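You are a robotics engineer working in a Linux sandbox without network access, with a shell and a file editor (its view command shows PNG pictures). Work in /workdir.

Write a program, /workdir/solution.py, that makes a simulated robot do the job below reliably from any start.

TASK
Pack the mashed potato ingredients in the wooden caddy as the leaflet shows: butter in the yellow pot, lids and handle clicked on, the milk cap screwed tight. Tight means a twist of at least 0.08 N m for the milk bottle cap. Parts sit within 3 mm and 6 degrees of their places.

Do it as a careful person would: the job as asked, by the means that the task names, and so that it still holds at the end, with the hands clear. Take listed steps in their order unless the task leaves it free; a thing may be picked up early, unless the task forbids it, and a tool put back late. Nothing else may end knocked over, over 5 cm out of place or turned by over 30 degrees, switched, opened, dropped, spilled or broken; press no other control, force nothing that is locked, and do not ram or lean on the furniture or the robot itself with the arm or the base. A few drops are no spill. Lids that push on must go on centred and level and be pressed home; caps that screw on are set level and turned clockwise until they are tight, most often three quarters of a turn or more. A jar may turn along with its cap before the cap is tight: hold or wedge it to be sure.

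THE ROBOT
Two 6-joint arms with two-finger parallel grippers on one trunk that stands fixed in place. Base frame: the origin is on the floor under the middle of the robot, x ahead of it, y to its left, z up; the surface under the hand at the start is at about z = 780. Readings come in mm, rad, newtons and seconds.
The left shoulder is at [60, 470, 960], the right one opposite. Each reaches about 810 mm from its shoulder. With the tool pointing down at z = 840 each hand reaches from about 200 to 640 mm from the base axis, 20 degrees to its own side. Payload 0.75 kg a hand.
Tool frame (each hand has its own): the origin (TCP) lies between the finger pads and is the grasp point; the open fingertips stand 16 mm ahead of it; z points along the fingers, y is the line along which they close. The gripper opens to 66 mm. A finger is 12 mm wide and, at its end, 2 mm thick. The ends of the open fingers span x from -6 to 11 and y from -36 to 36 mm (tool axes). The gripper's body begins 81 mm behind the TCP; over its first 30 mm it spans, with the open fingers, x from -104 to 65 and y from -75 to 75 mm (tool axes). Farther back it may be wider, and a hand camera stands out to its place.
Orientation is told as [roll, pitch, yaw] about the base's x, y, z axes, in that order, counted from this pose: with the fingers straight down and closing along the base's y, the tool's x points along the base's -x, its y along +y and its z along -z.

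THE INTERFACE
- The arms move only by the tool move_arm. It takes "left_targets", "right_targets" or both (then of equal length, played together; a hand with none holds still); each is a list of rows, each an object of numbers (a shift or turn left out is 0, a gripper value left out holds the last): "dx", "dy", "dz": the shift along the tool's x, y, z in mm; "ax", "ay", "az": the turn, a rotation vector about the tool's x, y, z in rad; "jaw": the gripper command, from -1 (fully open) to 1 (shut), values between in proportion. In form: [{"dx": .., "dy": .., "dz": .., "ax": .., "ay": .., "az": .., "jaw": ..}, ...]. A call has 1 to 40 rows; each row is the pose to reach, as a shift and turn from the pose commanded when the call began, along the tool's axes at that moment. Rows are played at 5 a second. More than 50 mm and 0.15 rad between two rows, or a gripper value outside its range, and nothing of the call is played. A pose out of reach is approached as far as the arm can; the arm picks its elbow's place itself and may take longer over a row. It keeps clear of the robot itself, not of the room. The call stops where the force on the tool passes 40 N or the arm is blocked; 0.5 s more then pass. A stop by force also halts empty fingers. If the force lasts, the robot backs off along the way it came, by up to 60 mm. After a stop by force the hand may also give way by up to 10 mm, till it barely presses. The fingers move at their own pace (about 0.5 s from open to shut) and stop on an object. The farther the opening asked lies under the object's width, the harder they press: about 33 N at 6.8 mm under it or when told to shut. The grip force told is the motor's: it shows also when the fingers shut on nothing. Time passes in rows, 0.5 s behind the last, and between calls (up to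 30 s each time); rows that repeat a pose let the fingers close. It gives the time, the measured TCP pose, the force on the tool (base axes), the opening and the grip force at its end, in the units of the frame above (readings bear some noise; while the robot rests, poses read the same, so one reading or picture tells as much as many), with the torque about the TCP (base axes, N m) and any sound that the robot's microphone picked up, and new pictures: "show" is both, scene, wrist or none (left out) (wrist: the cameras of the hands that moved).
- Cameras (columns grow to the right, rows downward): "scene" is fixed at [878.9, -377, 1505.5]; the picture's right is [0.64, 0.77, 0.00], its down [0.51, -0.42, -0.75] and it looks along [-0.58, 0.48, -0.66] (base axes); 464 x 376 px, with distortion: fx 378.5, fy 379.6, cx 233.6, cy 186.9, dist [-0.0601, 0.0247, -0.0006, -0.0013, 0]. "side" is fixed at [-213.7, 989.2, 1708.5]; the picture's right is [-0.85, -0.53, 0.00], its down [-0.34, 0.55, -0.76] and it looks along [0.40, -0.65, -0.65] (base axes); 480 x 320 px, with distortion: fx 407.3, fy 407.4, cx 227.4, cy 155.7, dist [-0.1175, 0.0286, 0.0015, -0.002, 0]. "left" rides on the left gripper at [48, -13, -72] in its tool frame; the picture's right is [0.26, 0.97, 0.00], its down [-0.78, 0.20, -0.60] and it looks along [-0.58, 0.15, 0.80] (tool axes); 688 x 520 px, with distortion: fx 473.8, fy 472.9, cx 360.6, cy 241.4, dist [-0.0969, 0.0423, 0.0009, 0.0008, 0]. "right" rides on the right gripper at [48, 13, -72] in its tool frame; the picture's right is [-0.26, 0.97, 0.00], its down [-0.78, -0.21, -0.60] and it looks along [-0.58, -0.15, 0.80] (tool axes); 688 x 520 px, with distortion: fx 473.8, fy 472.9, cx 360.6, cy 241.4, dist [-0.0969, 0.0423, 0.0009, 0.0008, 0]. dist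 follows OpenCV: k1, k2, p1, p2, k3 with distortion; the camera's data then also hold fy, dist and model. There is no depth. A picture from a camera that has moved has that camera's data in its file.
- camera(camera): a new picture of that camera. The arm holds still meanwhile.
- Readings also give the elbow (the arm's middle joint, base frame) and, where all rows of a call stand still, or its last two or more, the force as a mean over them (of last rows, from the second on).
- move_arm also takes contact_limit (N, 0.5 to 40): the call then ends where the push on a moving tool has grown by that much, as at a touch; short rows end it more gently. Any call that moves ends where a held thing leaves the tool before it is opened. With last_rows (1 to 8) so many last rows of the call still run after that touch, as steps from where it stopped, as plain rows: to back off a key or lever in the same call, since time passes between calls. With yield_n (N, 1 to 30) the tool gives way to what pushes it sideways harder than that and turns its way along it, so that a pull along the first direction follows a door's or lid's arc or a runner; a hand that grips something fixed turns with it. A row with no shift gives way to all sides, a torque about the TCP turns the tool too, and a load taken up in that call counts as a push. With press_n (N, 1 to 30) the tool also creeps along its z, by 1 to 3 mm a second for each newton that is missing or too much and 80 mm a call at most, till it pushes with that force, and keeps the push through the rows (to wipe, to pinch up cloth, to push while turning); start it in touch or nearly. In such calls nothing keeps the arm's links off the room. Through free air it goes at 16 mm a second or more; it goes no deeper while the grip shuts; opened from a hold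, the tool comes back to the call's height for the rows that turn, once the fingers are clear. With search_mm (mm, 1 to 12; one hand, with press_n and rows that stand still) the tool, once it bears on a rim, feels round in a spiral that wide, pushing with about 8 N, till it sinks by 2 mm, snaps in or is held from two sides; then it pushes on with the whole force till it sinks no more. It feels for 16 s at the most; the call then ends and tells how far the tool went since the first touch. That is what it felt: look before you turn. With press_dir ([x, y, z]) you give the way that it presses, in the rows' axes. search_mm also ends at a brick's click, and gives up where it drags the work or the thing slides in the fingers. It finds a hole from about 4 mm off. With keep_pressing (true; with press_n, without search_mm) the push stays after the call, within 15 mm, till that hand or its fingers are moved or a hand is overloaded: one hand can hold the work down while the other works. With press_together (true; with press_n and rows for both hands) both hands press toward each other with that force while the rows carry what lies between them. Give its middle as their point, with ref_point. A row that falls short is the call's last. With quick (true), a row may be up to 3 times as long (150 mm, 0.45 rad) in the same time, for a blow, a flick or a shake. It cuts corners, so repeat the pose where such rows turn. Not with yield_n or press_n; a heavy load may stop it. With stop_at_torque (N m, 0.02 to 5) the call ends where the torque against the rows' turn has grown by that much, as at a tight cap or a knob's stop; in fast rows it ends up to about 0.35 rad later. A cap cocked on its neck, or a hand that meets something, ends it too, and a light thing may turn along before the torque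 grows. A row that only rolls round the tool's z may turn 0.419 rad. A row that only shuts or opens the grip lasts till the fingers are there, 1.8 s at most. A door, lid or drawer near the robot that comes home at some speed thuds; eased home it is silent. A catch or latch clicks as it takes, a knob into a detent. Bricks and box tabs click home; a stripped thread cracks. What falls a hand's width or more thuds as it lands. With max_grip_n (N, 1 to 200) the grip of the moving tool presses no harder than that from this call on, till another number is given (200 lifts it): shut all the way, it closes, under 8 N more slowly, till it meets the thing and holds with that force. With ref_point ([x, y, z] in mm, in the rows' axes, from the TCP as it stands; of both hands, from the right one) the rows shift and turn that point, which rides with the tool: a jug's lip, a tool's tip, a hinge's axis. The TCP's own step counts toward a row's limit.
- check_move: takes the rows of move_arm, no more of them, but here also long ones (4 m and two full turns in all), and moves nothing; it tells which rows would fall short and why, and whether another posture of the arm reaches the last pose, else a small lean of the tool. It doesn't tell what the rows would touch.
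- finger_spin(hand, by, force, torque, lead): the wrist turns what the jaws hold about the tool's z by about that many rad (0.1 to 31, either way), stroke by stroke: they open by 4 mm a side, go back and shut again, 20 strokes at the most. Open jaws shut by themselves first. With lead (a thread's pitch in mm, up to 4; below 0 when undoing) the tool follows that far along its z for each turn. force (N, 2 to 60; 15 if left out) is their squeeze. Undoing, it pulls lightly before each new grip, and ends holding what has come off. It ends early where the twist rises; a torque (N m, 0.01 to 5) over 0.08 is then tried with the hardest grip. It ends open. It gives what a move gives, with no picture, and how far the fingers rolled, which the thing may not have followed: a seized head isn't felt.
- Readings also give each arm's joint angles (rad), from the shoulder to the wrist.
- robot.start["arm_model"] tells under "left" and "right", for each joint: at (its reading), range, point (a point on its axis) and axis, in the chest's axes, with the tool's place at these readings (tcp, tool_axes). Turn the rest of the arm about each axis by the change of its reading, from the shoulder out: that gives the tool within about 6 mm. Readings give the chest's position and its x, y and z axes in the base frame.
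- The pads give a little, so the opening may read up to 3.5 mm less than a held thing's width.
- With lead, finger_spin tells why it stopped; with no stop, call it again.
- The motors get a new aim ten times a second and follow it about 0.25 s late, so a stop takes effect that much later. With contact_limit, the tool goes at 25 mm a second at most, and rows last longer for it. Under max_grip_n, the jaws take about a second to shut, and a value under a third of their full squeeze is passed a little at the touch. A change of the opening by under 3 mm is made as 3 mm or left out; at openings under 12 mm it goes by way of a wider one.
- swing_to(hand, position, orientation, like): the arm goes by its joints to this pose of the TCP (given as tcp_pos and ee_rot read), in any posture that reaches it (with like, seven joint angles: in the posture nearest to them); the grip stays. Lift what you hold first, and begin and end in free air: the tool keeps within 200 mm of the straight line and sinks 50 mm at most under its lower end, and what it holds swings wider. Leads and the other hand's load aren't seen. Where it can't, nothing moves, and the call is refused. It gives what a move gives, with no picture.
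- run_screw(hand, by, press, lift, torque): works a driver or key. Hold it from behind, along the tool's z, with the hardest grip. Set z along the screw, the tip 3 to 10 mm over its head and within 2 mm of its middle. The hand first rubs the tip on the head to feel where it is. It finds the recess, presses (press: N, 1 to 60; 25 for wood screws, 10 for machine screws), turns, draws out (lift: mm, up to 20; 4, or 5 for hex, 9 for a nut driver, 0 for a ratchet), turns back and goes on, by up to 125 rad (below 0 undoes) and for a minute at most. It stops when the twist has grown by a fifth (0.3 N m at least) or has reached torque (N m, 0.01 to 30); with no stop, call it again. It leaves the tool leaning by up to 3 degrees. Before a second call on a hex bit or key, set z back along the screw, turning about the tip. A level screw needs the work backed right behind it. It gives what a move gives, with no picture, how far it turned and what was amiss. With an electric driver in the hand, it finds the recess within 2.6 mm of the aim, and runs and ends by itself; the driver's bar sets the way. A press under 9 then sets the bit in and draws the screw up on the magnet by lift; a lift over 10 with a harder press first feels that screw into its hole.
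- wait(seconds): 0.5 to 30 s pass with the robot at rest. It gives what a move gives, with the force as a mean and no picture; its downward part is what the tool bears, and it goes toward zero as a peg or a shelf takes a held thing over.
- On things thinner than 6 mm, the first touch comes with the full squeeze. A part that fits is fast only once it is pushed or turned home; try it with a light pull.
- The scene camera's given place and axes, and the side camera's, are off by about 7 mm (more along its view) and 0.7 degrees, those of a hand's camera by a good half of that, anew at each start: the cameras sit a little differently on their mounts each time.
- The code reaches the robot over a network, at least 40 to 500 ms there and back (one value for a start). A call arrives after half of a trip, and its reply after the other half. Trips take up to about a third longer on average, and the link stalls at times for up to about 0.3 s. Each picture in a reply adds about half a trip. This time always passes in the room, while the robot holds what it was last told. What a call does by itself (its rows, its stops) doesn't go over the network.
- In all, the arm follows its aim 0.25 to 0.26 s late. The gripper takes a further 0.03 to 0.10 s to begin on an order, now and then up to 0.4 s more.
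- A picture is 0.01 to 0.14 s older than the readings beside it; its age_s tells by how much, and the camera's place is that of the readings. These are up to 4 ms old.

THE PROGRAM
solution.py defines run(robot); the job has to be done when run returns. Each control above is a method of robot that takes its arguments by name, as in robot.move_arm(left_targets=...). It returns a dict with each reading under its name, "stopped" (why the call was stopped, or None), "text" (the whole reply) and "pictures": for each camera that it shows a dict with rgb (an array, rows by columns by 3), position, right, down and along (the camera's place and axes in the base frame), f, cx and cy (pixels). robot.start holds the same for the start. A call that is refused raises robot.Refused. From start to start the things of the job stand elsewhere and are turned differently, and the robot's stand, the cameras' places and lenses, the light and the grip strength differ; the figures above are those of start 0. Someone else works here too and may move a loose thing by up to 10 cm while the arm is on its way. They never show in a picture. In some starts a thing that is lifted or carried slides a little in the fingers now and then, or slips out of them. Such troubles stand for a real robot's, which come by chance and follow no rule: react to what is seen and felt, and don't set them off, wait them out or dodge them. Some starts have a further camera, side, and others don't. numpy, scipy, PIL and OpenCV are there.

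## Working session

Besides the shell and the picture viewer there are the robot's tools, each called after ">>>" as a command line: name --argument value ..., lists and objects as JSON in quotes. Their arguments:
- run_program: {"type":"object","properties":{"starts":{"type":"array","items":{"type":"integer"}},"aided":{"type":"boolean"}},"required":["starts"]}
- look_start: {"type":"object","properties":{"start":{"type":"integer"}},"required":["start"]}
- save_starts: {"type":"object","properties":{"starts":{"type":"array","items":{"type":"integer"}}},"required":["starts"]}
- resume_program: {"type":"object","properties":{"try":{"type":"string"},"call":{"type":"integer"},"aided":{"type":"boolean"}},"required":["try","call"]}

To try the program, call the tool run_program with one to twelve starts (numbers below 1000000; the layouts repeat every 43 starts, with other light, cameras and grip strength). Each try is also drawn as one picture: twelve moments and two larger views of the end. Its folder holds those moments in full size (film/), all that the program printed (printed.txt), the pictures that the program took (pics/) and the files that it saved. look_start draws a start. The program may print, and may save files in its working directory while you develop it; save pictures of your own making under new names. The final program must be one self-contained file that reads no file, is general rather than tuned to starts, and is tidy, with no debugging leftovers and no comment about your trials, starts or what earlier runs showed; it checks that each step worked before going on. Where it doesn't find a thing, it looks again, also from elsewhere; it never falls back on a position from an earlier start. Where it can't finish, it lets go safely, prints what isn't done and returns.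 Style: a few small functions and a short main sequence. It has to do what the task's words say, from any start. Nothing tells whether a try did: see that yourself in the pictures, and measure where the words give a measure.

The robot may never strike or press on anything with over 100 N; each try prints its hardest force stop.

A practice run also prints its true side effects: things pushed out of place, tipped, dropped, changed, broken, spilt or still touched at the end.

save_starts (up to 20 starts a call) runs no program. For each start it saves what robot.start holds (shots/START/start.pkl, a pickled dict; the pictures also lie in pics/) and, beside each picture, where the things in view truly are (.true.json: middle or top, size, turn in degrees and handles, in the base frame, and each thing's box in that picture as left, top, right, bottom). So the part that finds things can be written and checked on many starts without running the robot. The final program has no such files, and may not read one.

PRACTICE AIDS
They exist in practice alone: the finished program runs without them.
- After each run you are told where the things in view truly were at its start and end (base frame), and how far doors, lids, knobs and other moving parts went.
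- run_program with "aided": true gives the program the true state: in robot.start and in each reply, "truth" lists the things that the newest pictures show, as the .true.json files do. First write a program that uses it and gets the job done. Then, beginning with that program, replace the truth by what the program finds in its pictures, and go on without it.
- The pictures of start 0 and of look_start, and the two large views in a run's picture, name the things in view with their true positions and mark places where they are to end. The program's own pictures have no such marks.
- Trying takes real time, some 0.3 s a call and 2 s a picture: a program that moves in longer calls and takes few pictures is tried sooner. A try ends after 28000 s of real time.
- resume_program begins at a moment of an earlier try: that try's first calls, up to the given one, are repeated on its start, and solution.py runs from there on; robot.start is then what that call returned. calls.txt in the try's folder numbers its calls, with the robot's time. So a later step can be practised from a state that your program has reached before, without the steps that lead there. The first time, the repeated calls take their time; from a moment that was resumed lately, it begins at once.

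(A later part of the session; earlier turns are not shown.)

```bash
cd /workdir && cat src/c_view.py src/d_arm.py
```

```text
# ---------------------------------------------------------------- pictures

WOOD = np.array([0.16, -0.33, 5.1])
COLOURS = {  # log(red / green), log(blue / green) and log(green), less those of the board: middle and spread
    "green": ((-0.72, -0.36, -0.3), (0.22, 0.16, 0.8)), "blue": ((-0.66, 0.74, -0.5), (0.2, 0.2, 0.8)),
    "purple": ((0.2, 0.86, -0.8), (0.13, 0.2, 0.8)), "yellow": ((0.05, -1.15, 0), (0.12, 0.42, 0.8)),
    "red": ((0.88, 0.02, -1), (0.22, 0.16, 0.8)), "white": ((-0.12, 0.25, 0.15), (0.08, 0.14, 0.5)),
    "dark": ((-0.1, 0.25, -1.1), (0.1, 0.14, 0.4)), "butter": ((-0.1, -0.13, 0.3), (0.055, 0.13, 0.3)),
    "steel": ((-0.14, 0.3, -0.4), (0.09, 0.14, 0.8)),
}


class View:
    """One picture of a hand's camera, with the camera's pose and the fingers that stand in front of it."""

    def __init__(self, picture, mount, gap):
        self.rgb = picture["rgb"]
        self.size = np.array(self.rgb.shape[1::-1])
        self.focal = np.array([picture["f"], picture.get("fy", picture["f"])])
        self.centre = np.array([picture["cx"], picture["cy"]])
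        self.lens = np.array(picture.get("dist", np.zeros(5)))
        self.pose, self.mount, self.gap = np.eye(4), mount, gap
        self.fingers = finger_shape(gap)
        self.covers, self.wood, self.mask, self.maps = [], WOOD, 1, {}
        logs = np.log(cv2.GaussianBlur(self.rgb.astype(np.float32), (0, 0), 0.7) + 30)
        grey = logs.mean(2, keepdims=True)
        self.layers = np.dstack([0.6 * grey, 2 * (logs - grey)])
        logs = np.log(cv2.pyrDown(self.rgb.astype(np.float32)) + 8)
        self.tints = np.dstack([logs[..., ::2] - logs[..., 1:2], logs[..., 1]])

    def pixels(self, points):
        """Where points in the camera's frame fall in the picture."""
        x = points[..., :2] / np.maximum(points[..., 2:], 1e-3)
        r2 = np.minimum((x * x).sum(-1, keepdims=True), 4)
        k1, k2, p1, p2 = self.lens[:4]
        skew = 2 * (x[..., :1] * p2 + x[..., 1:] * p1)
        return (x * (1 + k1 * r2 + k2 * r2 * r2 + skew) + r2 * [p2, p1]) * self.focal + self.centre

    def frames(self, points):
        uv = self.pixels(points)
        return (points[..., 2] > 15) & ((uv > 4) & (uv < self.size - 5)).all(-1)

    def sees(self, points, bodies):
        """Which points lie in the picture, hidden neither by the fingers nor by the (shape, pose) pairs."""
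        seen = self.frames(apply(inverse(self.pose), points))
        for shape, T, grown in [(self.fingers, self.pose @ inverse(self.mount), 0.7)] + [(*b, -0.4) for b in bodies]:
            back = inverse(T)
            seen[seen] = ~shape.hides(apply(back, self.pose[:3, 3]), apply(back, points[seen]), grown)
        return seen

    def shown(self, shape, T, bodies):
        """The edge samples of a shape that are to be seen."""
        edges = shape.edges(apply(inverse(T), self.pose[:3, 3]))
        return edges[self.sees(apply(T, edges[:, :3]), [(shape, T), *bodies])]

    def cells(self, points):
        """Rows and columns, in the maps of half size, of points in the camera's frame."""
        uv = np.clip(self.pixels(points) / 2 + 0.5, 0, self.size / 2 - 1).astype(int)
        return uv[..., 1], uv[..., 0]

    def sample(self, layer, points):
        return layer[self.cells(points)] * self.frames(points)

    def clear(self, bodies=()):
        """A map of half size: 0 where the fingers or the (shape, pose) pairs are, else 1."""
        mask = np.ones(self.tints.shape[:2], np.uint8)
        for shape, T in [(self.fingers, self.pose @ inverse(self.mount)), *bodies]:
            for solid in shape.solids:
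                points = apply(inverse(self.pose) @ T, solid.dots(15) if shape is self.fingers else solid.corners)
                points = points[points[:, 2] > np.maximum(np.hypot(*points[:, :2].T) / 2, 5)]
                if len(points) > 2:
                    cv2.fillConvexPoly(mask, cv2.convexHull((self.pixels(points) / 2).astype(np.int32)), 0)
        return cv2.erode(mask, np.ones((3, 3), np.uint8))

    @cached_property
    def edge_maps(self):
        """Maps of half size that tell, for eight directions, whether an edge that runs that way is near."""
        dx, dy = (cv2.Sobel(self.layers, -1, k, 1 - k, scale=0.25) for k in (1, 0))
        whole, maps = np.linalg.norm(np.dstack([dx, dy]), axis=2), []
        for angle in np.arange(8) * np.pi / 8:
            slope = np.linalg.norm(dy * np.float32(np.cos(angle)) - dx * np.float32(np.sin(angle)), axis=2)
            strong = np.clip(slope / 0.06 - 0.25, 0, 1) * (slope > 0.9 * whole)
            maps.append(cv2.pyrDown(cv2.dilate(cv2.blur(strong, (2, 2)), np.ones((5, 5), np.uint8))))
        return np.array(maps)

    def evidence(self, colour, points, tangents):
        """How much the picture has of a colour, or of an "edge" along the tangents, at points; and which it shows."""
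        cells = self.cells(points)
        seen = self.frames(points) * self.mask[cells]
        if colour == "edge":
            along = tangents[..., :2] * points[..., 2:] - points[..., :2] * tangents[..., 2:]
            ways = np.round(np.arctan2(along[..., 1], along[..., 0]) * 8 / np.pi).astype(int) % 8
            return self.edge_maps[(ways, *cells)], seen
        if colour not in self.maps:
            middle, width = COLOURS[colour]
            self.maps[colour] = np.exp(-0.5 * (((self.tints - self.wood - middle) / width) ** 2).sum(2))
        return self.maps[colour][cells], seen

    def balance(self, bodies):
        """Takes the board's colour as the measure for all others, if enough of it shows."""
        spots = corners(range(-105, 170, 15), [y for y in range(-410, 411, 15) if abs(y) > 140], [0])
        spots = spots[self.sees(spots, bodies)]
        tints = self.tints[self.cells(apply(inverse(self.pose), spots))]
        tints = tints[(np.abs(tints - WOOD) < (0.2, 0.22, 0.7)).all(1)]
        if len(tints) > 40:
            self.wood = np.median(tints, axis=0)

    def outline(self, T, edges):
        """Pixels and normals of edge samples whose frame is T, seen from the camera."""
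        points = apply(T, edges[:, :3])
        uv = self.pixels(points)
        along = unit(self.pixels(points + 0.1 * edges[:, 3:] @ T[:3, :3].T) - uv)
        return uv, along[:, ::-1] * [1, -1]

    def steps(self, uv, normals, reach):
        """The five strongest steps of colour along each normal: their offsets and strengths."""
        offsets = np.arange(-reach - 2, reach + 3)
        profile = 0
        for aside in range(-2, 3):
            at = (uv[:, None] + offsets[:, None] * normals[:, None] + aside * normals[:, None, ::-1] * [1, -1])
            profile += cv2.remap(self.layers, at.astype(np.float32), None, cv2.INTER_LINEAR,
                                 borderMode=cv2.BORDER_REPLICATE) / 5
        slope = np.linalg.norm(profile[:, 2:] - profile[:, :-2], axis=2)
        a, b, c = slope[:, :-2], slope[:, 1:-1], slope[:, 2:]
        peaks = np.where((b >= a) & (b > c), b, 0)
        exact = offsets[2:-2] + np.clip(0.5 * (a - c) / np.minimum(a - 2 * b + c, -1e-6), -0.5, 0.5)
        best = np.argsort(-peaks, axis=1)[:, :5]
        return np.take_along_axis(exact, best, 1), np.take_along_axis(peaks, best, 1)


class Match:
    """The edges of a shape that one view shows, with the steps of colour near them."""

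    def __init__(self, view, shape, T, bodies, width, hidden=True):
        edges = view.shown(shape, T, bodies) if hidden else np.vstack(shape.lines)
        edges = edges[view.frames(apply(inverse(view.pose) @ T, edges[:, :3]))]
        self.view, self.points = view, edges[:, :3]
        if len(edges):
            self.uv, self.normals = view.outline(inverse(view.pose) @ T, edges)
            self.offsets, self.strengths = view.steps(self.uv, self.normals, int(2 + 1.8 * width))

    def misses(self, T):
        """The Jacobian for a twist in the shape's frame, and the ways (pixels) to the steps with their weights."""
        own = inverse(self.view.pose) @ T
        points = apply(own, self.points)
        uv = self.view.pixels(points)
        gradient = np.stack([((self.view.pixels(points + 0.01 * axis) - uv) * self.normals).sum(1) * 100
                             for axis in own[:3, :3].T], axis=1)
        misses = self.offsets - ((uv - self.uv) * self.normals).sum(1, keepdims=True)
        return np.c_[gradient, np.cross(self.points, gradient)], misses, np.minimum(self.strengths / 0.1, 1) ** 2


def descend(J, misses, weights, twists, middle, prior, width):
    """One step of a robust fit from each twist: the new twists, the old ones' merits and what the edges tell."""
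    misses = misses - (twists @ J.T)[..., None]
    merits = weights * np.exp(-0.5 * (misses / width) ** 2)
    misses, merits = np.take_along_axis(misses, merits.argmax(2)[..., None], 2)[..., 0], merits.max(2)
    weighted = J.T * (merits / (width ** 2 + 2 * misses ** 2))[:, None]
    pull = weighted @ misses[..., None] + prior @ (middle - twists)[..., None]
    return twists + np.linalg.solve(weighted @ J + prior, pull)[..., 0], merits.mean(1), weighted @ J


class Fit:
    """The pose near a guess at which a shape's edges best lie on those of the views; widths are in pixels."""

    def __init__(self, shape, guess, doubt, views, bodies=(), widths=(4, 2, 1), start=None, hidden=True, tries=0):
        self.pose, prior = guess if start is None else start, np.linalg.inv(doubt)
        self.count, self.quality, self.knowledge = 0, 0.0, np.zeros((6, 6))
        for k, width in enumerate(widths):
            matches = [Match(view, shape, self.pose, list(bodies) + view.covers, width, hidden) for view in views]
            matches = [match for match in matches if len(match.points)]
            if not matches:
                break
            rows = list(map(np.concatenate, zip(*(match.misses(self.pose) for match in matches))))
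            twists, narrowing = np.zeros((1, 6)), [width] * 4
            if tries and k == 0:
                twists = np.random.default_rng(0).multivariate_normal(twists[0], doubt, tries)
                narrowing = np.geomspace(max(width / 3, 2), widths[-1], 8)
            for near in narrowing:
                twists, merits, told = descend(*rows, twists, to_twist(inverse(self.pose) @ guess), prior, near)
            best = np.argmax(merits - 0.003 * ((twists @ prior) * twists).sum(1))
            self.pose = self.pose @ from_twist(twists[best])
            self.count, self.quality, self.knowledge = len(rows[0]), merits[best], told[best]
        self.doubt = np.linalg.inv(self.knowledge + prior)


class Search(Fit):
    """A fit from many starts, up to about a centimetre off the guess."""

    def __init__(self, shape, guess, doubt, views, bodies):
        scale = views[0].focal[0] / np.linalg.norm((guess - views[0].pose)[:3, 3])
        widths = np.maximum(scale * np.array([6, 1.5, 0.9, 0.55]), 1)
        super().__init__(shape, guess, doubt, views, bodies, widths, tries=100)
        self.found = self.quality > 0.5 and self.count > 15


# ---------------------------------------------------------------- the arms

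CADDY_GUESS = np.array([420.0, 0, 792])
SLACK = np.array([2.0, 20.0, 6.0, 2.5, 3.0, 4.0]) / 1000
STIFFNESS = np.array([350, 190, 450, 50, 120, 20])
ERROR_SIZES = np.array([40, 40, 8, 0.012, 0.012, 0.08, 0.04, 0.04, 0.06, 0.06, 0.07, 1, 1, 1.5, 0.004, 0.004])
VIEW_NOISE = spread(0.4, 0.4, 0.5, 0.0015, 0.0015, 0.001)


class Trouble(Exception):
    """A step did not work out."""


def jaw(gap):
    return {} if gap is None else {"jaw": float(np.clip(1 - 2 * gap / OPEN, -1, 1))}


class Arm:
    """An arm in terms of its read joint angles, and the errors that lead from these to its true pose."""

    def __init__(self, robot, hand):
        self.robot, self.hand, self.side = robot, hand, 1 if hand == "left" else -1
        model = robot.start["arm_model"][hand]
        points = np.array(model["point"] + [model["tcp"]])[[1, 3, 5, 7]]
        self.shoulder = points[0] + robot.start["chest position"]
        self.lengths = np.linalg.norm(np.diff(points, axis=0), axis=1)
        self.base, self.errors, self.error_doubt = pose(self.shoulder - CADDY_GUESS), np.zeros(16), spread(*ERROR_SIZES)
        self.sightings, self.lag, self.held, self.grasp = [], np.zeros(6), None, np.eye(4)
        self.joints, self.other, self.heard = None, None, ""
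        self.home = self.solve(pose([200, 0, 150], DOWN))
        self.read(robot.start)
        picture = robot.start["pictures"][hand]
        axes = Rotation.from_matrix(np.array([picture[key] for key in ("right", "down", "along")]).T).as_matrix()
        self.mount = inverse(self.tool) @ pose(picture["position"] - CADDY_GUESS, axes)
        self.view = View(picture, self.mount, self.gap)

    def read(self, reply):
        axes = Rotation.from_euler("xyz", reply[self.hand + "_ee_rot"]).as_matrix() @ DOWN
        joints = self.solve(pose(reply[self.hand + "_tcp_pos"] - self.shoulder, axes))
        if self.joints is not None:
            self.lag = self.lag - (joints - self.joints)
        self.joints, self.gap, self.reply = joints, reply[self.hand + "_finger_gap"], reply
        self.heard += reply.get("heard") or ""

    def call(self, rows, **options):
        try:
            reply = self.robot.move_arm(**{self.hand + "_targets": rows}, **options)
        except self.robot.Refused as refusal:
            raise Trouble(refusal) from None
        self.read(reply)
        self.other.read(reply)
        return reply

    # kinematics

    def chain(self, q):
        """The tool's pose from the shoulder, for joint angles counted from the arm standing straight up."""
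        swivel = turn(q[0] * Z)
        upper, fore = swivel @ turn(q[1] * Y), swivel @ turn((q[1] + q[2]) * Y)
        tool = fore @ turn(q[3] * Z) @ turn(q[4] * Y) @ turn(q[5] * Z)
        return pose(self.lengths @ [upper[:, 2], fore[:, 2], tool[:, 2]], tool)

    def solve(self, T):
        a, b, c = self.lengths
        wrist = T[:3, 3] - c * T[:3, 2]
        elbow = np.arccos(np.clip((wrist @ wrist - a * a - b * b) / (2 * a * b), -1, 1))
        swivel = np.arctan2(wrist[1], wrist[0])
        lean = np.arctan2(np.hypot(*wrist[:2]), wrist[2]) - np.arctan2(b * np.sin(elbow), a + b * np.cos(elbow))
        R = (turn(swivel * Z) @ turn((lean + elbow) * Y)).T @ T[:3, :3]
        return np.array([swivel, lean, elbow, np.arctan2(R[1, 2], R[0, 2]), np.arccos(np.clip(R[2, 2], -1, 1)),
                         np.arctan2(R[2, 1], -R[2, 0])])

    def true(self, q, errors=None):
        e = self.errors if errors is None else errors
        return self.base @ pose(e[:3], turn([e[3], e[4], 0])) @ self.chain(q + e[5:11]) @ from_twist([*e[11:], 0])

    def angles(self, T):
        """The readings at which the tool truly is at T."""
        e = self.errors
        root = self.base @ pose(e[:3], turn([e[3], e[4], 0]))
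        return self.solve(inverse(root) @ T @ inverse(from_twist([*e[11:], 0]))) - e[5:11]

    @property
    def tool(self):
        return self.true(self.joints)

    def forearm(self, q):
        wrist = self.true(q) @ pose(-self.lengths[2] * Z)
        return wrist @ pose(axes=(turn(q[3] * Z) @ turn(q[4] * Y) @ turn(q[5] * Z)).T)

    @property
    def bodies(self):
        return [(PALM + finger_shape(round(self.gap)), self.tool), (FOREARM, self.forearm(self.joints))]

    def dots(self, q):
        """Points on the forearm, the hand and what it holds."""
        own = [PALM_DOTS, finger_dots(round(self.gap))] + ([apply(self.grasp, self.held.dots)] if self.held else [])
        return np.vstack([apply(self.true(q), np.vstack(own)), apply(self.forearm(q), FOREARM_DOTS)])

    def room(self, q):
        """How far (rad) a posture lies inside the joints' ranges and away from the stretched arm and wrist."""
        elbow = min(q[2], q[2] + self.errors[7])
        return min(elbow - 0.3, 2.8 - q[2], 1.38 - q[1], 2.2 - abs(q[0]), 1.5 - abs(q[3]), q[4] - 0.3,
                   2.15 - q[4], 2.95 - abs(q[5]))

    # calibration

    def learn(self, camera, knowledge):
        """Takes in where the camera truly is and fits the arm's errors to all such sightings."""
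        weight = knowledge @ np.linalg.inv(np.eye(6) + in_outer_frame(camera, VIEW_NOISE) @ knowledge)
        self.sightings.append((self.joints, inverse(camera @ inverse(self.mount)), weight))
        for _ in range(3 if len(self.sightings) < 5 else 1):
            normal = np.diag(ERROR_SIZES ** -2.0)
            pull = -normal @ self.errors
            for q, back, weight in self.sightings:
                J = slopes(lambda e: self.true(q, e), self.errors, ERROR_SIZES / 1000)
                miss = to_twist(self.true(q) @ back)
                weighted = J.T @ weight / (1 + (len(self.sightings) > 4) * (miss @ weight @ miss) / 30)
                normal, pull = normal + weighted @ J, pull - weighted @ miss
            self.errors, self.error_doubt = self.errors + np.linalg.solve(normal, pull), np.linalg.inv(normal)

    def camera_doubt(self):
        J = slopes(lambda e: self.true(self.joints, e), self.errors, ERROR_SIZES / 1000)
        return J @ self.error_doubt @ J.T + in_outer_frame(self.tool @ self.mount, VIEW_NOISE)

    def snap(self):
        view = View(self.call([{}], show="wrist")["pictures"][self.hand], self.mount, self.gap)
        view.pose, view.wood, self.view = self.tool @ self.mount, self.view.wood, view
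        return view

    # motion

    def aims(self, path, force=np.zeros(3)):
        """The motors' aims for a path: each joint leads by its friction's slack and by its give under a rising force."""
        last, way, aims = self.joints, np.zeros(6), []
        for k, q in enumerate(path):
            pads = np.array([apply(self.true(q + change), PAD) for change in np.eye(7, 6) / 1000])
            q = q + (pads[:6] - pads[6]) @ force * min(k / 4, 1) / STIFFNESS
            way, last = np.clip(way + (q - last) / (SLACK if force.any() else 0.001), -1, 1), q
            aims.append(q + way * SLACK)
        return aims

    def drive(self, aims, gap=None):
        """Leads the motors' aim through these postures, in steps that the robot accepts."""
        last, twists = self.chain(self.joints + self.lag), []
        back = inverse(last)
        for T in map(self.chain, aims):
            n = int(strides(last, T, 48, 0.14)) + 1
            twists += [to_twist(back @ between(last, T, (k + 1) / n)).tolist() for k in range(n)]
            last = T
        self.lag = aims[-1] - self.joints
        reply = self.call([dict(zip(("dx", "dy", "dz", "ax", "ay", "az"), twist), **jaw(gap)) for twist in twists])
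        if reply["stopped"]:
            self.lag = np.zeros(6)
            raise Trouble(f"the {self.hand} hand was stopped: {reply['stopped']}")
        return reply

    def play(self, path, gap=None):
        """Plays postures as rows; the joints end in the middle of their slack."""
        aims = self.aims(path)
        self.drive(aims + [aims[-1], aims[-1], path[-1]], gap)
        self.lag = np.clip(self.lag * (np.abs(aims[-1] - path[-1]) < 0.9 * SLACK), -SLACK, SLACK)

    def follow(self, path, gap=None):
        for k in range(0, len(path), 24):
            self.play(path[k:k + 24], gap)

    def bear(self, path, force):
        """Follows a path while pushing with a force, and lets up; gives the twist about the tool's z at the path's end."""
        reply = self.drive(self.aims([path[0]] * 4 + path, np.array(force)))
        self.drive([path[-1]] * 2)
        return -self.chain(self.joints)[:3, 2] @ reply[self.hand + "_torque"]

    def press(self, forces):
        """Presses straight down with one force after another; tells whether the last part gripped has snapped home."""
        for force in takewhile(lambda force: "snap" not in self.heard, forces):
            self.bear([self.joints] * 3, -force * Z)
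            print('    press', force, self.heard)  # dev
        return "snap" in self.heard

    def arc(self, start, goal, pace=1.0):
        """A smooth way through joint space."""
        poses = [self.chain(start + share * (goal - start)) for share in np.linspace(0, 1, 9)]
        worst = max(strides(A, B, 36, 0.11) for A, B in zip(poses, poses[1:]))
        t = np.linspace(0, 1, int(8 * 1.3 * worst / pace) + 3)[1:]
        eased = t - 0.3 * np.sin(2 * np.pi * t) / (2 * np.pi)
        return [start + share * (goal - start) for share in eased]

    def straight(self, T, step):
        """A straight way for the tool, in rows of so many mm."""
        n = int(strides(self.tool, T, step, step / 300)) + 1
        return [self.angles(between(self.tool, T, (k + 1) / n)) for k in range(n)]

    def reach(self, T, step=6, gap=None):
        self.follow(self.straight(T, step), gap)

    def trim(self, T, tolerance, lever=30, tries=5):
        """Corrects the tool's pose till it is that near to T sideways, a lever's length from the tool too."""
        for _ in range(tries):
            miss = to_twist(inverse(pose(T[:3, 3])) @ self.tool @ inverse(pose(axes=T[:3, :3])))
            if np.hypot(*miss[:2]) + lever * abs(miss[5]) < tolerance and abs(miss[2]) < 2:
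                return
            self.play([self.angles(shifted(T, np.clip(miss[2], -1.5, 1.5) * Z))])

    def set_jaws(self, gap, **options):
        self.call([jaw(gap)] * 3, **options)
```

```bash
cd /workdir && cat src/e_find.py src/f_move.py src/g_survey.py
```

```text
# ---------------------------------------------------------------- finding the caddy

def climb(scores, start, doubt, rounds=7, tries=150, seed=0):
    """The pose near start that scores best, by sampling ever more narrowly from a Gaussian."""
    random, root = np.random.default_rng(seed), np.linalg.cholesky(doubt)
    middle, width = np.zeros(6), np.full(6, 1.3)
    for _ in range(rounds):
        draws = middle + width * random.normal(size=(tries, 6))
        costs = 0.002 * (draws ** 2).sum(1) - scores(start @ np.array([from_twist(root @ z) for z in draws]))
        elite = draws[np.argsort(costs)[:tries // 8]]
        middle, width = elite.mean(0), 0.7 * elite.std(0) + 0.3 * width
    return start @ from_twist(root @ middle)


def caddy_scores(view, poses):
    """How well each pose of the caddy puts red-brown inside its outline and pale wood around it."""
    clear = view.clear()
    red = (np.clip(view.tints[..., 0], 0.2, 0.6) - 0.4) * 5 * clear
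    pale = np.clip(-6 * view.tints[..., 1], 0, 1) * np.maximum(-red, 0) - np.maximum(red, 0)
    inner = np.vstack(frame((-76, 76), (-113, 113), WALL_TOP, 10) + frame((-45, 45), (-80, 80), WALL_TOP, 16))[:, :3]
    outer = np.vstack(frame((-86, 86), (-123, 123), 0, 10) + frame((-84, 84), (-121, 121), WALL_TOP, 10))[:, :3]
    body, scores = block((-81, 81), (-118, 118), (-1, WALL_TOP + 1)), []
    for T in inverse(view.pose) @ poses:
        around = outer[~body.hides(inverse(T)[:3, 3], outer)]
        scores.append(view.sample(red, apply(T, inner)).mean() + view.sample(pale, apply(T, around)).mean())
    return np.array(scores) / 2


def fit_mount(arm, views):
    """Finds how the camera sits on the hand from the fingers in its pictures."""
    for view in views:
        view.pose = arm.mount
    shape, doubt = finger_shape(views[0].gap), in_outer_frame(arm.mount, spread(2.5, 2.5, 5, 0.008, 0.008, 0.008))
    starts = [pose(arm.mount[:3, :3] @ c) for c in corners((-3, 0, 3), (-3, 0, 3), (0,))]
    fits = [Fit(shape, T, doubt, views, widths=(14, 8, 4, 2, 1, 1), hidden=False) for T in starts]
    best = max(fits, key=lambda fit: fit.quality)
    arm.mount = inverse(best.pose) @ arm.mount
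    for view in views:
        view.mount, view.pose = arm.mount, arm.tool @ arm.mount
    arm.mq = best.quality  # dev
    return best.quality > 0.4


def locate(arm, view, bodies, tries=1):
    """Corrects the view's pose by the edges of the caddy and board, and lets the arm learn from it."""
    doubt = arm.camera_doubt()
    fits = [Fit(SCENE, np.eye(4), doubt, [view], bodies, (3, 2, 1))]
    if np.trace(in_outer_frame(inverse(pose(view.pose[:3, 3] + 300 * view.pose[:3, 2])), doubt)[:3, :3]) > 12:
        for seed in range(tries):
            start = climb(partial(caddy_scores, view), np.eye(4), doubt, seed=seed)
            fits.append(Fit(SCENE, np.eye(4), doubt, [view], bodies, (10, 8, 6, 4, 3, 2, 1, 1), start))
    fit = max(fits, key=lambda fit: fit.quality)
    view.quality = fit.quality, fit.count, [round(f.quality, 2) for f in fits]  # dev
    if fit.quality < 0.56 or fit.count < 40:
        return False
    view.pose = inverse(fit.pose) @ view.pose
    arm.learn(view.pose, fit.knowledge)
    return True


def search_caddy(view):
    """The caddy's rough pose in the frame of the view's pose."""
    poses = np.array([pose([x, y, 0], turn(yaw * Z))
                      for x, y, yaw in product(range(-208, 209, 16), range(-256, 257, 16), (-0.2, 0, 0.2))])
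    best = poses[caddy_scores(view, poses).argmax()]
    return climb(partial(caddy_scores, view), best, spread(8, 8, 3, 1e-4, 1e-4, 0.1), 4, 80)


def camera_pose(arm, target, distance, heading, dip):
    """The tool's pose at which the camera looks at target from that far, along a heading and so far below level."""
    along = turn(heading * Z) @ turn(dip * Y) @ X
    right = turn(heading * Z) @ Y
    camera = pose(target - distance * along, np.array([right, np.cross(along, right), along]).T)
    return camera @ pose(axes=turn(-0.13 * X)) @ inverse(arm.mount)


# ---------------------------------------------------------------- finding the parts

def marks(part):
    """Samples of a round part that faces the camera with its x: rows of point, normal and tangent, by colour."""
    found = {"edge": []}
    for r0, z0, r1, z1, colour in part.paint:
        angles = np.arange(0, 6, np.pi / 3) if z0 == z1 else np.linspace(-0.9, 0.9, 4)
        for (r, z), angle in product(((r0, z0), (r1, z1)), angles):
            out = turn(angle * Z) @ X
            found.setdefault(colour, []).append([r * out + z * Z, unit((z1 - z0) * out + (r0 - r1) * Z), 0 * Z])
    for (r, z), angle in product(part.rims, np.arange(0, 6, np.pi / 6)):
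        out, end = turn(angle * Z) @ X, float(z > part.height - 1) - float(z < 3)
        found["edge"].append([r * out + z * Z, out + end * Z, np.cross(Z, out)])
    radius, top = part.profile[1]
    for z, side in product(np.arange(6, top, 10), (1, -1)):
        found["edge"].append([[0, side * radius, z], X, Z])
    return {colour: np.array(rows, float) for colour, rows in found.items()}


def part_scores(part, views, poses):
    """How well the colours and edges in the views bear out each pose of a round part, from 0 to 1."""
    samples = marks(part)
    sums = {colour: np.zeros((2, len(poses))) for colour in samples}
    for view in views:
        own = (inverse(view.pose) @ poses).astype(np.float32)
        chosen = view.frames(own[:, :3, 3] + own[:, :3, 2] * part.height / 2)
        feet, axes = own[chosen, :3, 3], own[chosen, :3, 2]
        across = unit(np.cross(feet, axes))
        R = np.stack([np.cross(across, axes), across, axes], axis=1)
        for colour, rows in samples.items():
            points, normals, tangents = (rows[:, k].astype(np.float32) @ R for k in range(3))
            points += feet[:, None]
            facing = (unit(points) * normals).sum(-1) < (0.25 * (colour == "edge") - 0.1)
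            values, seen = view.evidence(colour, points, tangents)
            sums[colour][:, chosen] += (values * seen * facing).sum(1), (seen * facing).sum(1)
    means = [total / (count + 0.3 * len(samples[colour])) for colour, (total, count) in sums.items()]
    return np.sqrt(means[0] * np.prod(means[1:], axis=0) ** (1 / len(means[1:])))


def ground(points):
    """The height of what lies under the points."""
    x, y = points[..., 0], points[..., 1]
    on_board = (x > BOARD_X[0]) & (x < BOARD_X[1]) & (np.abs(y) < BOARD_Y[1])
    return np.where((np.abs(x) < 72) & (np.abs(y) < 109), FLOOR, np.where(on_board, 0, TABLE))


def rests(part, ys, lying):
    """Poses in which a round part can rest between two values of y: upright or astride the board's edge, or lying."""
    radius, found = part.profile[0][0], []

    def add(axes, feet):
        poses = np.tile(pose(axes=axes), (len(feet), 1, 1))
        poses[:, :3, 3] = feet
        found.append(poses[(feet[:, 1] > min(ys)) & (feet[:, 1] < max(ys))])

    step = 7 if lying else 4
    spots = np.dstack(np.meshgrid(np.arange(-170, 200, step), np.arange(min(ys), max(ys), step), 0)).reshape(-1, 3)
    spots = spots + np.outer(ground(spots), Z)
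    if lying:
        for heading in np.arange(0, 6.2, np.pi / 9):
            axes = turn(heading * Z) @ turn(np.pi / 2 * Y)
            add(axes, spots + radius * Z - axes[:, 2] * part.height / 2)
        return np.vstack(found)
    add(np.eye(3), spots)
    for edge, over in product(frame(BOARD_X, BOARD_Y, 0, 4), np.arange(-0.1 * radius, radius, 3)):
        along = edge[0, 3:]
        axes = turn(np.arcsin(min(-TABLE / (radius + over), 0.7)) * along)
        add(axes, edge[:, :3] + over * axes @ np.cross(along, Z))
    return np.vstack(found)


def rest_doubt(T, sideways):
    """How far a resting part's pose may lie from a guess."""
    if T[2, 2] > 0.995:
        return spread(sideways, sideways, 0.6, 0.006, 0.006, 0.3)
    return spread(sideways, sideways, sideways, 0.1, 0.1, 0.01)


def refit(part, guess, views, bodies, sideways):
    """The best fit of a part's edges near a guess."""
    widths = (6, 4, 2, 1) if sideways > 2 else (3, 2, 1)
    spins = np.arange(0, 1.5, 0.26) if isinstance(part, Cube) else [0]
    fits = [Fit(part.shape, guess @ pose(axes=turn(spin * Z)), rest_doubt(guess, sideways), views, bodies, widths)
            for spin in spins]
    return max(fits, key=lambda fit: fit.quality)


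def best_rest(part, views, bodies, ys, lying):
    """The score and pose of the best place for a part in the views."""
    poses = rests(part, ys, lying)
    scores = np.concatenate([part_scores(part, views, poses[k:k + 8000]) for k in range(0, len(poses), 8000)])
    middles, found = poses[:, :3, 3] + poses[:, :3, 2] * part.height / 2, []
    for _ in range(20):
        k = scores.argmax()
        if clearance(apply(poses[k], part.dots), bodies) > -4:
            T = climb(partial(part_scores, part, views), poses[k], rest_doubt(poses[k], 2), 3, 64)
            fit = refit(part, T, views, bodies, 2)
            misses = sum(np.linalg.norm(place - fit.pose[:3, 3]) < 12 for place in part.missed)
            found.append((np.sqrt(part_scores(part, views, fit.pose[None])[0] * fit.quality) - 0.06 * misses, fit.pose))
        scores[(np.linalg.norm(middles - middles[k], axis=1) < 15) & (poses[:, :3, 2] @ poses[k, :3, 2] > 0.97)] = 0
        if len(found) == 4:
            break
    return max(found, key=first, default=(0, None))


# ---------------------------------------------------------------- moving about

class Bench:
    """The two arms and the parts, as far as they are known."""

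    def __init__(self, robot):
        self.robot, (self.caddy, *self.parts) = robot, kit()
        self.arms = [Arm(robot, "left"), Arm(robot, "right")]
        self.arms[0].other, self.arms[1].other = self.arms[::-1]

    def things(self, *ignored):
        """The parts that lie about, as (shape, pose) pairs."""
        held = [arm.held for arm in self.arms]
        return [part.body for part in [self.caddy, *self.parts] if part.pose is not None and part not in (*ignored, *held)]

    def obstacles(self, *ignored):
        return [(BOARD, np.eye(4)), (ROOM, np.eye(4))] + self.things(*ignored)


def cheapest(options, surcharge):
    """Of sorted (cost, option) pairs, the one that costs least with its surcharge."""
    best = np.inf, None
    for cost, option in options:
        if cost >= best[0]:
            break
        best = min(best, (cost + surcharge(option), option), key=first)
    return best


def choices(options, surcharge, apart):
    """The cheapest of (cost, posture) pairs one after another, each that far (rad) from those before it."""
    options = sorted(options, key=first)
    while (q := cheapest(options, surcharge)[1]) is not None:
        yield q
        options = [option for option in options if np.abs(option[1] - q).max() > apart]


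def raised(arm, q, height):
    """A posture above q with the tool at that height, drawn in towards the shoulder as far as reach demands."""
    T = arm.true(q)
    inward = unit((arm.base[:3, 3] - T[:3, 3]) * [1, 1, 0])
    for pull in (0, 15, 35, 60, 100, 150):
        above = arm.angles(shifted(T, max(height - T[2, 3], 0) * Z + pull * inward))
        if arm.room(above) >= min(arm.room(q) - 0.01, 0.05):
            return above
    return q


def upright(arm, q):
    """The posture near q, with the wrist where it is, in which the held part stands upright."""
    T, wrist = arm.true(q) @ arm.grasp, arm.forearm(q)[:3, 3]
    return arm.angles(pose(wrist, levelled(T, 0)[:3, :3] @ T[:3, :3].T) @ pose(-wrist) @ arm.true(q))


def route(bench, arm, goal):
    """Postures that lead up, across and down to the goal at the least height that keeps well clear, or None."""
    bodies, ends = bench.obstacles() + arm.other.bodies, (arm.joints, goal)
    gaps = lambda dots: np.array([clearance(dots, [body], 25) for body in bodies])
    least = np.minimum(np.minimum(*(gaps(arm.dots(q)) for q in ends)) - 2, 8)
    level = arm.held and min((arm.true(q) @ arm.grasp)[2, 2] for q in ends) > 0.98

    def leg(a, b, margin):
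        way = [upright(arm, q) if level else q for q in arm.arc(a, b)] if np.abs(a - b).max() > 1e-3 else []
        order = way[len(way) // 2:] + way[:len(way) // 2]
        return way if all((gaps(arm.dots(q)) > margin).all() for q in order) else None

    def exits(end):
        for change in np.random.default_rng(0).normal(0, 0.2, (120, 6)):
            q = raised(arm, upright(arm, end + change) if level else end + change, 120)
            if arm.room(q) > 0 and gaps(arm.dots(q)).min() > 20 and leg(end, q, least) is not None:
                yield q

    lifts = [[raised(arm, q, height) for q in ends] for height in (-100, 80, 105, 130, 160, 200, 260, 330)]
    odd_ways = ((least, detour, pair) for pair in zip(*map(exits, ends)) for detour in (0, 1))
    for margin, detour, (out, back) in chain(product((20, 10, least), (0, 1), lifts), odd_ways):
        stops = [out, *[arm.home] * detour, back]
        legs = [(a, b, margin) for a, b in zip(stops, stops[1:])] + [(arm.joints, out, least), (back, goal, least)]
        ways = list(takewhile(lambda way: way is not None, (leg(*leg_ends) for leg_ends in legs)))
        if len(ways) == len(legs):
            return (ways[-2] + sum(ways[:-2], []) + ways[-1])[:-1] + [goal]
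    return None


def travel(bench, arm, goal):
    way = route(bench, arm, goal) if np.abs(goal - arm.joints).max() > 0.01 else []
    if way is None:
        raise Trouble(f"the {arm.hand} hand finds no free way")
    arm.follow(way)


def park(bench, arm):
    if np.abs(arm.home - arm.joints).max() > 0.1:
        travel(bench, arm, arm.home)


def aim(bench, arm, target, distance, heading, dip=1.1, sights=np.zeros((0, 3)), covers=()):
    """Brings the camera near a wanted view of the target, where it sees the sights; headings count to the other side."""
    bodies, view = bench.obstacles() + arm.other.bodies, copy(arm.view)

    def surcharge(q):
        if arm.room(q) < 0.02 or clearance(arm.dots(q), bodies) < 15:
            return np.inf
        view.pose = arm.true(q) @ arm.mount
        hidden = (~view.sees(sights, [*covers, *arm.other.bodies])).sum() / max(len(sights), 1)
        return 5 * hidden + (45 - clearance(arm.dots(q), arm.other.bodies, 45)) / 20

    changes = product(np.arange(-1.6, 1.7, 0.2), np.arange(-0.5, 0.31, 0.1), (0.9, 1, 1.15, 1.3, 1.5))
    options = [(abs(swing) + 1.5 * abs(nod) + 3 * abs(scale - 1),
                arm.angles(camera_pose(arm, np.array(target), distance * scale, swing - arm.side * heading, dip + nod)))
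               for swing, nod, scale in changes]
    for q in islice(choices(options, surcharge, 0.3), 4):
        with suppress(Trouble):
            return travel(bench, arm, q)
    raise Trouble(f"the {arm.hand} hand cannot look at {np.round(target)}")


def caddy_guesses(bench, view):
    """Ever wider sets of poses at which to look for the caddy."""
    here = levelled(bench.caddy.pose, 0)
    yield [here]
    yield [shifted(here, by) for by in corners((-10, 0, 10), (-10, 0, 10), [0])]
    if np.linalg.norm((view.pose - here)[:3, 3]) > 250:
        yield [levelled(search_caddy(view), 0)]


def track(bench, view):
    """Follows the caddy, which slides when it is touched, and with it all that is packed; tells whether it is seen."""
    dividers = [part for part in bench.parts if part.packed and part.kind == "divider"]
    shape = sum((part.shape.moved(part.place) for part in dividers), CADDY)
    doubt, bodies = spread(3, 3, 1.5, 0.005, 0.005, 0.02), bench.things(bench.caddy, *dividers)
    for guesses in caddy_guesses(bench, view):
        fit = max((Search(shape, T, doubt, [view], bodies) for T in guesses), key=lambda fit: fit.quality)
        note(view, 'track', bench.caddy, fit)  # dev
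        if fit.quality > 0.55 and fit.count > 40:
            move_caddy(bench, fit.pose)
            return True
    return False


def move_caddy(bench, T):
    change, bench.caddy.pose = T @ inverse(bench.caddy.pose), T
    for part in bench.parts:
        if part.packed:
            part.pose = change @ part.pose


def look(arm):
    """A new picture, with what the hands hide in it."""
    view = arm.snap()
    view.covers = arm.other.bodies
    return view


def find_caddy(bench, arm):
    """Finds the camera's mount and the caddy, from one view after another until one fits."""
    views = [arm.view]
    for distance, heading in ((470, 0.9), (400, 0.6), (430, 1.1), (380, 0.2), (450, 0.7), (350, 0.9)):
        aim(bench, arm, (0, 0, 0), distance, heading)
        views.append(arm.snap())
        arm.base = inverse(search_caddy(views[-1])) @ arm.base
        if len(views) > 2 and fit_mount(arm, views) and locate(arm, views[-1], [], 3):
            return
    raise Trouble(f"the {arm.hand} camera does not find the caddy")


# ---------------------------------------------------------------- surveying the table

CLOSE_UPS = [((40, -40), 200, 0.9), ((20, 0), 200, 0.0), ((0, -20), 200, 1.7)]
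SURVEY = [((0, 0), 340, 0.0), ((0, 20), 330, 1.5), ((0, 190), 370, 0.7), ((10, 320), 390, 1.5), ((-10, 440), 370, 1.3),
          ((-40, 420), 380, 0.0), ((-30, 230), 380, 0.0), ((60, 380), 370, 0.6)]
EASIEST_FIRST = ["lid", "pot", "cube", "bottle", "cap", "shaker", "top"]


def survey(bench, arm, stops):
    """Pictures of the arm's own side of the table; they calibrate the arm as long as nothing is packed."""
    park(bench, arm.other)
    arm.set_jaws(OPEN)
    views = []
    for (x, y), distance, heading in stops:
        aim(bench, arm, (x, arm.side * y, 0), distance, heading, 1.15 if distance > 250 else 0.95)
        views.append(look(arm))
        if not any(part.packed for part in bench.parts):
            locate(arm, views[-1], bench.things(bench.caddy))
        views[-1].balance([bench.caddy.body])
    return views


def seek(bench, part, views, ys, enough):
    """Takes the likeliest place for a part between two values of y as its pose, if it scores enough."""
    for view in views:
        view.mask = view.clear(bench.things(part, bench.caddy))
    bodies = bench.things(part) + [(BOARD, np.eye(4))]
    score, T = best_rest(part, views, bodies, ys, False)
    if score < 0.6 and part.height > 40:
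        score, T = max((score, T), best_rest(part, views, bodies, ys, True), key=first)
    print('    seek', part.name, '%.2f' % score, T is not None and fmt([*T[:3, 3], np.degrees(np.arccos(T[2, 2]))]))  # dev
    part.pose = T if score > enough else None
    return score > enough


def find_parts(bench, arm):
    """Surveys one side of the table for the parts that belong there."""
    views = survey(bench, arm, SURVEY)
    lost = [part for part in bench.parts if part.pose is None and part.side == arm.side]
    for part in sorted(lost, key=lambda part: (EASIEST_FIRST.index(part.kind), part.name)):
        seek(bench, part, views, (-20 * arm.side, 540 * arm.side), 0.4)


def find_again(bench, part):
    """Looks for a part round the place where it was last known to be, then on both sides of the table."""
    if not isinstance(part, Round):
        raise Trouble(f"the {part.name} is lost")
    for x, y, _ in part.missed[-1:]:
        arm = bench.arms[int(y < 0)]
        views = survey(bench, arm, [((x, abs(y)), 340, heading) for heading in (0, 0.75, 1.5)])
        if seek(bench, part, views, (y - 140, y + 140), 0.52):
            return
    for arm in bench.arms[::part.side]:
        if seek(bench, part, survey(bench, arm, SURVEY), (-120 * arm.side, 600 * arm.side), 0.42):
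            return
    raise Trouble(f"the {part.name} is not to be seen")
```

```bash
cd /workdir && cat src/h_grip.py src/i_carry.py
```

```text
# ---------------------------------------------------------------- choosing a grip

Carry = namedtuple("Carry", "cost arm grip start end")


def reaches(arm, twins, grip, rise, turning=False):
    """Pairs of a cost and one of a part's twin poses at which the arm can hold it by this grip, cheapest first."""
    found = []
    for twin in twins:
        tool = twin @ grip
        q = arm.angles(tool)
        others = [shifted(tool, rise * Z)] + [twin @ pose(axes=turn(spin * Z)) @ grip for spin in (0.5, -0.5) * turning]
        room = arm.room(q) > 0 and min(arm.room(q), *(arm.room(arm.angles(T)) for T in others))
        if room > 0:
            found.append((2 * (1 + tool[2, 2]) + 0.1 * q[3] ** 2 + 0.04 * q[5] ** 2 + 10 * max(0.35 - room, 0) ** 2, twin))
    return sorted(found, key=first)


def crowding(arm, part, T, grip, gap, bodies):
    """A cost for how near the hand comes to other things when it takes or leaves the part at T."""
    tool, fingers = T @ grip, finger_dots(round(min(gap, OPEN)))
    tools = [tool, tool @ pose(-20 * Z), tool @ pose(-45 * Z), shifted(tool, 20 * Z)]
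    blades = np.vstack([apply(T, fingers) for T in tools])
    hand = np.vstack([apply(T, PALM_DOTS) for T in tools] + [apply(arm.forearm(arm.angles(tool)), FOREARM_DOTS)])
    if (blades[:, 2] - ground(blades)).min() < -0.5:
        return np.inf
    free = min(clearance(blades[blades[:, 2] > ground(blades) + 7], bodies, 7),
               clearance(hand, bodies + [(part.shape, T)], 20) / 2 - 2)
    return 1.5 / free - 1.5 / 7 if free > 0.5 else np.inf


def stance(bench, arm, part, start, end):
    """The cheapest way for an arm to carry a part between two poses."""
    bodies = bench.obstacles(part, part.seat if part.kind == "cube" else None)
    options, best = [], Carry(np.inf, arm, None, start, end)
    starts = [(strain, spins(start @ lean, part.spin_steps[0])) for strain, lean in part.leans]
    for (cost, grip), (strain, twins) in product(part.grips(), starts):
        picks = reaches(arm, twins, grip, 25)
        drops = picks and reaches(arm, spins(end, part.spin_steps[1]), grip, part.depth + 15, part.kind == "cap")
        if drops:
            options.append((cost + strain + picks[0][0] + drops[0][0], cost + strain, grip, picks, drops))
    for bound, cost, grip, picks, drops in takewhile(lambda option: option[0] < best.cost, sorted(options, key=first)):
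        pick = cheapest(picks, lambda T: crowding(arm, part, T, grip, part.width + 14, bodies))
        if cost + pick[0] + drops[0][0] < best.cost:
            drop = cheapest(drops, lambda T: crowding(arm, part, T, grip, part.width + part.opening, bodies))
            best = min(best, Carry(cost + pick[0] + drop[0], arm, grip, pick[1], drop[1]), key=first)
    return best


def best_stance(bench, part, start, end):
    return min((stance(bench, arm, part, start, end) for arm in bench.arms), key=first)


def stations(bench, part, near, lying=False):
    """Free places on the board where a part can be put down for a new grip, nearest to a point first."""
    axes = [turn(spin * Z) for spin in (np.arange(4) * np.pi / 4 if part.kind == "divider" else [0])]
    if lying:
        axes = [turn(heading * Z) @ turn(-np.pi / 2 * Y) for heading in (0.7, -0.7)]
    bodies, found = bench.obstacles(part), []
    for x, y, R in product(range(-100, 160, 20), range(-400, 401, 25), axes):
        dots = apply(pose([x, y, 0], R), part.dots)
        if (ground(dots) == 0).all() and clearance(dots * [1, 1, 0] + 20 * Z, bodies, 19) > 17:
            found.append(pose([x, y, lying * part.width / 2], R))
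    return sorted(found, key=lambda T: np.linalg.norm(T[:2, 3] - near[:2]))


def plan(bench, part):
    """The next carry: straight to the part's place if that is handy, else to a station; tells which of the two."""
    direct = best_stance(bench, part, part.pose, part.goal)
    if direct.cost < 2.5 or part.kind == "handle":
        return direct, True
    relays = [(direct.cost - 1, direct, True)]
    for station in stations(bench, part, (part.pose + part.goal)[:3, 3] / 2 - 150 * X)[:90:3]:
        carry = best_stance(bench, part, part.pose, station)
        if carry.cost < min(relays, key=first)[0]:
            relays.append((carry.cost + best_stance(bench, part, station, part.goal).cost, carry, False))
        if sum(relay[0] < np.inf for relay in relays) > 4:
            break
    if min(relays, key=first)[0] == np.inf and part.pose[2, 2] < 0.3:
        turns = [best_stance(bench, part, part.pose, T) for T in stations(bench, part, part.pose[:3, 3] / 2, True)[:12]]
        relays += [(carry.cost, carry, False) for carry in turns]
    return min(relays, key=first)[1:]


# ---------------------------------------------------------------- taking and leaving parts

def hover(bench, arm, part, grip):
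    """Brings the open hand over the part, where its camera sees it well."""
    bodies, lead = bench.obstacles(), part.height - part.hold + 28
    for back, aside in product((lead, lead + 20, lead - 12), (15, 0, 30, -15)):
        q = arm.angles(part.pose @ grip @ pose([aside, 0, -back]))
        if arm.room(q) > 0 and clearance(arm.dots(q), bodies) > 4:
            return travel(bench, arm, q)
    raise Trouble(f"the {arm.hand} hand cannot get over the {part.name}")


def spot(bench, part, view):
    """Measures the pose of a resting part in a view; tells whether it is there."""
    doubt = rest_doubt(part.pose, 3) if isinstance(part, Round) else spread(2, 2, 1, 0.005, 0.005, 0.01)
    inside = part.kind == "cube" and part.packed
    bodies = bench.obstacles(part, part.seat) + [(POT_WALL, part.seat.pose)] if inside else bench.obstacles(part)
    fit = Search(part.shape, part.pose, doubt + spread(0, 0, 0.5 if part.packed else 1.5, 0, 0, 0), [view], bodies)
    note(view, 'spot', part, fit)  # dev
    if fit.found:
        part.pose = fit.pose
    return fit.found


def clasp(arm, part, grip):
    """Closes the hand on a part whose pose has just been measured."""
    tool = part.pose @ grip
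    before = tool @ pose(-(part.height - part.hold + 12) * Z)
    arm.reach(before, gap=part.width + 14)
    arm.trim(before, 1.5)
    arm.reach(tool, 4)
    arm.trim(tool, 1.2)
    arm.set_jaws(0, max_grip_n=part.squeeze)
    tell('grip', to_twist(inverse(tool) @ arm.tool), arm)  # dev
    if not fills(arm, part):
        withdraw(arm, part)
        raise Trouble(f"the fingers missed the {part.name}")
    grasp = inverse(arm.tool) @ part.pose
    centre = apply(grasp, apply(grip, PAD))
    square = np.cross(grasp[:3, :3] @ grip[:3, 1], Y) * (part.kind in ("divider", "cube"))
    arm.held, arm.grasp = part, pose(centre * [1, 0, 1], turn(square)) @ pose(-centre) @ grasp


def fills(arm, part):
    """Whether the fingers stand as they do on this part."""
    return part.width - 2.5 - 0.12 * part.width < arm.gap < part.width + 2.5


def take(bench, part, carry):
    """Looks at a part from close by and grips it; gives the arm that holds it."""
    arm, lean = carry.arm, inverse(part.pose) @ carry.start
    if carry.grip is not None:
        park(bench, arm.other)
        arm.set_jaws(OPEN)
        hover(bench, arm, part, lean @ carry.grip)
        view = look(arm)
        if (not part.packed or track(bench, view)) and spot(bench, part, view):
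            part.pose, arm.heard = part.pose @ lean, ""
            clasp(arm, part, carry.grip)
            return arm
    if isinstance(part, Round) and not part.packed:
        part.lose(part.pose)
    raise Trouble(f"the {part.name} is not where it was, or out of reach")


def withdraw(arm, part):
    arm.set_jaws(part.width + part.opening)
    arm.reach(arm.tool @ pose(-(part.height - part.hold + 20) * Z), 4)
    arm.set_jaws(OPEN)


def release(arm):
    part, arm.held = arm.held, None
    part.pose = arm.tool @ arm.grasp
    withdraw(arm, part)


def lift_to(bench, arm, end):
    """Lifts the held part clear and carries it to above a pose."""
    part = arm.held
    arm.reach(shifted(arm.tool, (20 if isinstance(part, Round) else 32) * Z), 4)
    travel(bench, arm, arm.angles(shifted(end, (part.depth + 15) * Z) @ inverse(arm.grasp)))


def set_down(arm, end):
    bring(arm, end, 8, 2.5)
    bring(arm, end, 0, step=2)
    arm.bear([arm.joints], -2 * Z)
    part = arm.held
    release(arm)
    part.pose = end


def watch(bench, arm, eye):
    """Lets a hand's camera measure how the part sits in this hand, and where its seat is; tells whether it could."""
    part, view, fits = arm.held, look(eye), []
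    doubt = in_outer_frame(inverse(arm.grasp) @ pose(PAD), spread(1.5, 1 if eye is arm.other else 0.5, 2, 0.015, 0.04, 0.012))
    for scale in (1, 2.5, 5):
        fit = Search(part.shape, arm.tool @ arm.grasp, doubt * scale ** 2, [view], bench.things())
        note(view, 'held', part, fit, arm.tool @ arm.grasp)  # dev
        fits += [(fit.quality - 0.015 * scale, fit.pose)] * int(fit.found)
        if fit.found and fit.quality > 0.7:
            break
    if fits:
        arm.grasp = inverse(arm.tool) @ max(fits, key=first)[1]
    view.covers.append((part.shape, arm.tool @ arm.grasp))
    return bool(fits) and track(bench, view) and (part.seat is bench.caddy or spot(bench, part.seat, view))


def vantages(bench, arm):
    """Postures near the present one from which the hand's camera sees the caddy and the seat past the held part."""
    part, view, bodies = arm.held, copy(arm.view), bench.obstacles() + arm.other.bodies
    view.fingers = finger_shape(arm.gap)

    def surcharge(q):
        if arm.room(q) < 0 or clearance(arm.dots(q), bodies) < min(clearance(arm.dots(arm.joints), bodies), 8):
            return np.inf
        view.pose, covers = arm.true(q) @ arm.mount, [(part.shape, arm.true(q) @ arm.grasp)]
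        counts = [len(view.shown(*thing.body, bench.things(thing) + covers)) for thing in (bench.caddy, part.seat)]
        return 3 * np.maximum(1 - np.divide(counts, (100, 55)), 0).sum()

    shifts = corners(range(-75, 76, 25), range(-75, 76, 25), (0, 25, 60))
    return choices([(np.linalg.norm(by) / 100, arm.angles(shifted(arm.tool, by))) for by in shifts], surcharge, 0.08)


def sight(bench, arm):
    """Measures the held part and its place with the hand's own camera; gives the place, turned as the part is."""
    start = arm.joints
    for q in islice(vantages(bench, arm), 3):
        travel(bench, arm, q)
        if watch(bench, arm, arm):
            travel(bench, arm, start)
            return facing(arm, arm.held.goal)
    raise Trouble(f"the {arm.held.name} or its place is not to be seen")


def facing(arm, place):
    """That place, upright and turned as the held part is."""
    return pose(place[:3, 3], levelled(arm.tool @ arm.grasp, 0)[:3, :3])


def bring(arm, goal, height, tolerance=np.inf, step=4):
    """Brings the held part to that height above a goal."""
    tool = shifted(goal, height * Z) @ inverse(arm.grasp)
    arm.reach(tool, step)
    arm.trim(tool, tolerance, tries=5 * (tolerance < np.inf))
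    at('at %.0f' % height, arm, goal)  # dev


def rub(arm, place, start, end, wander):
    """Lowers the held part slowly while it wanders, so that it drops into the opening it meets."""
    tool = lambda numbers: place(*numbers) @ inverse(arm.grasp)
    arm.reach(tool(start), 3)
    arm.trim(tool(start), 1.5, 60, 2)
    arm.play([arm.angles(tool(numbers)) for numbers in start + SHARES * np.subtract(end, start) + wander])
```

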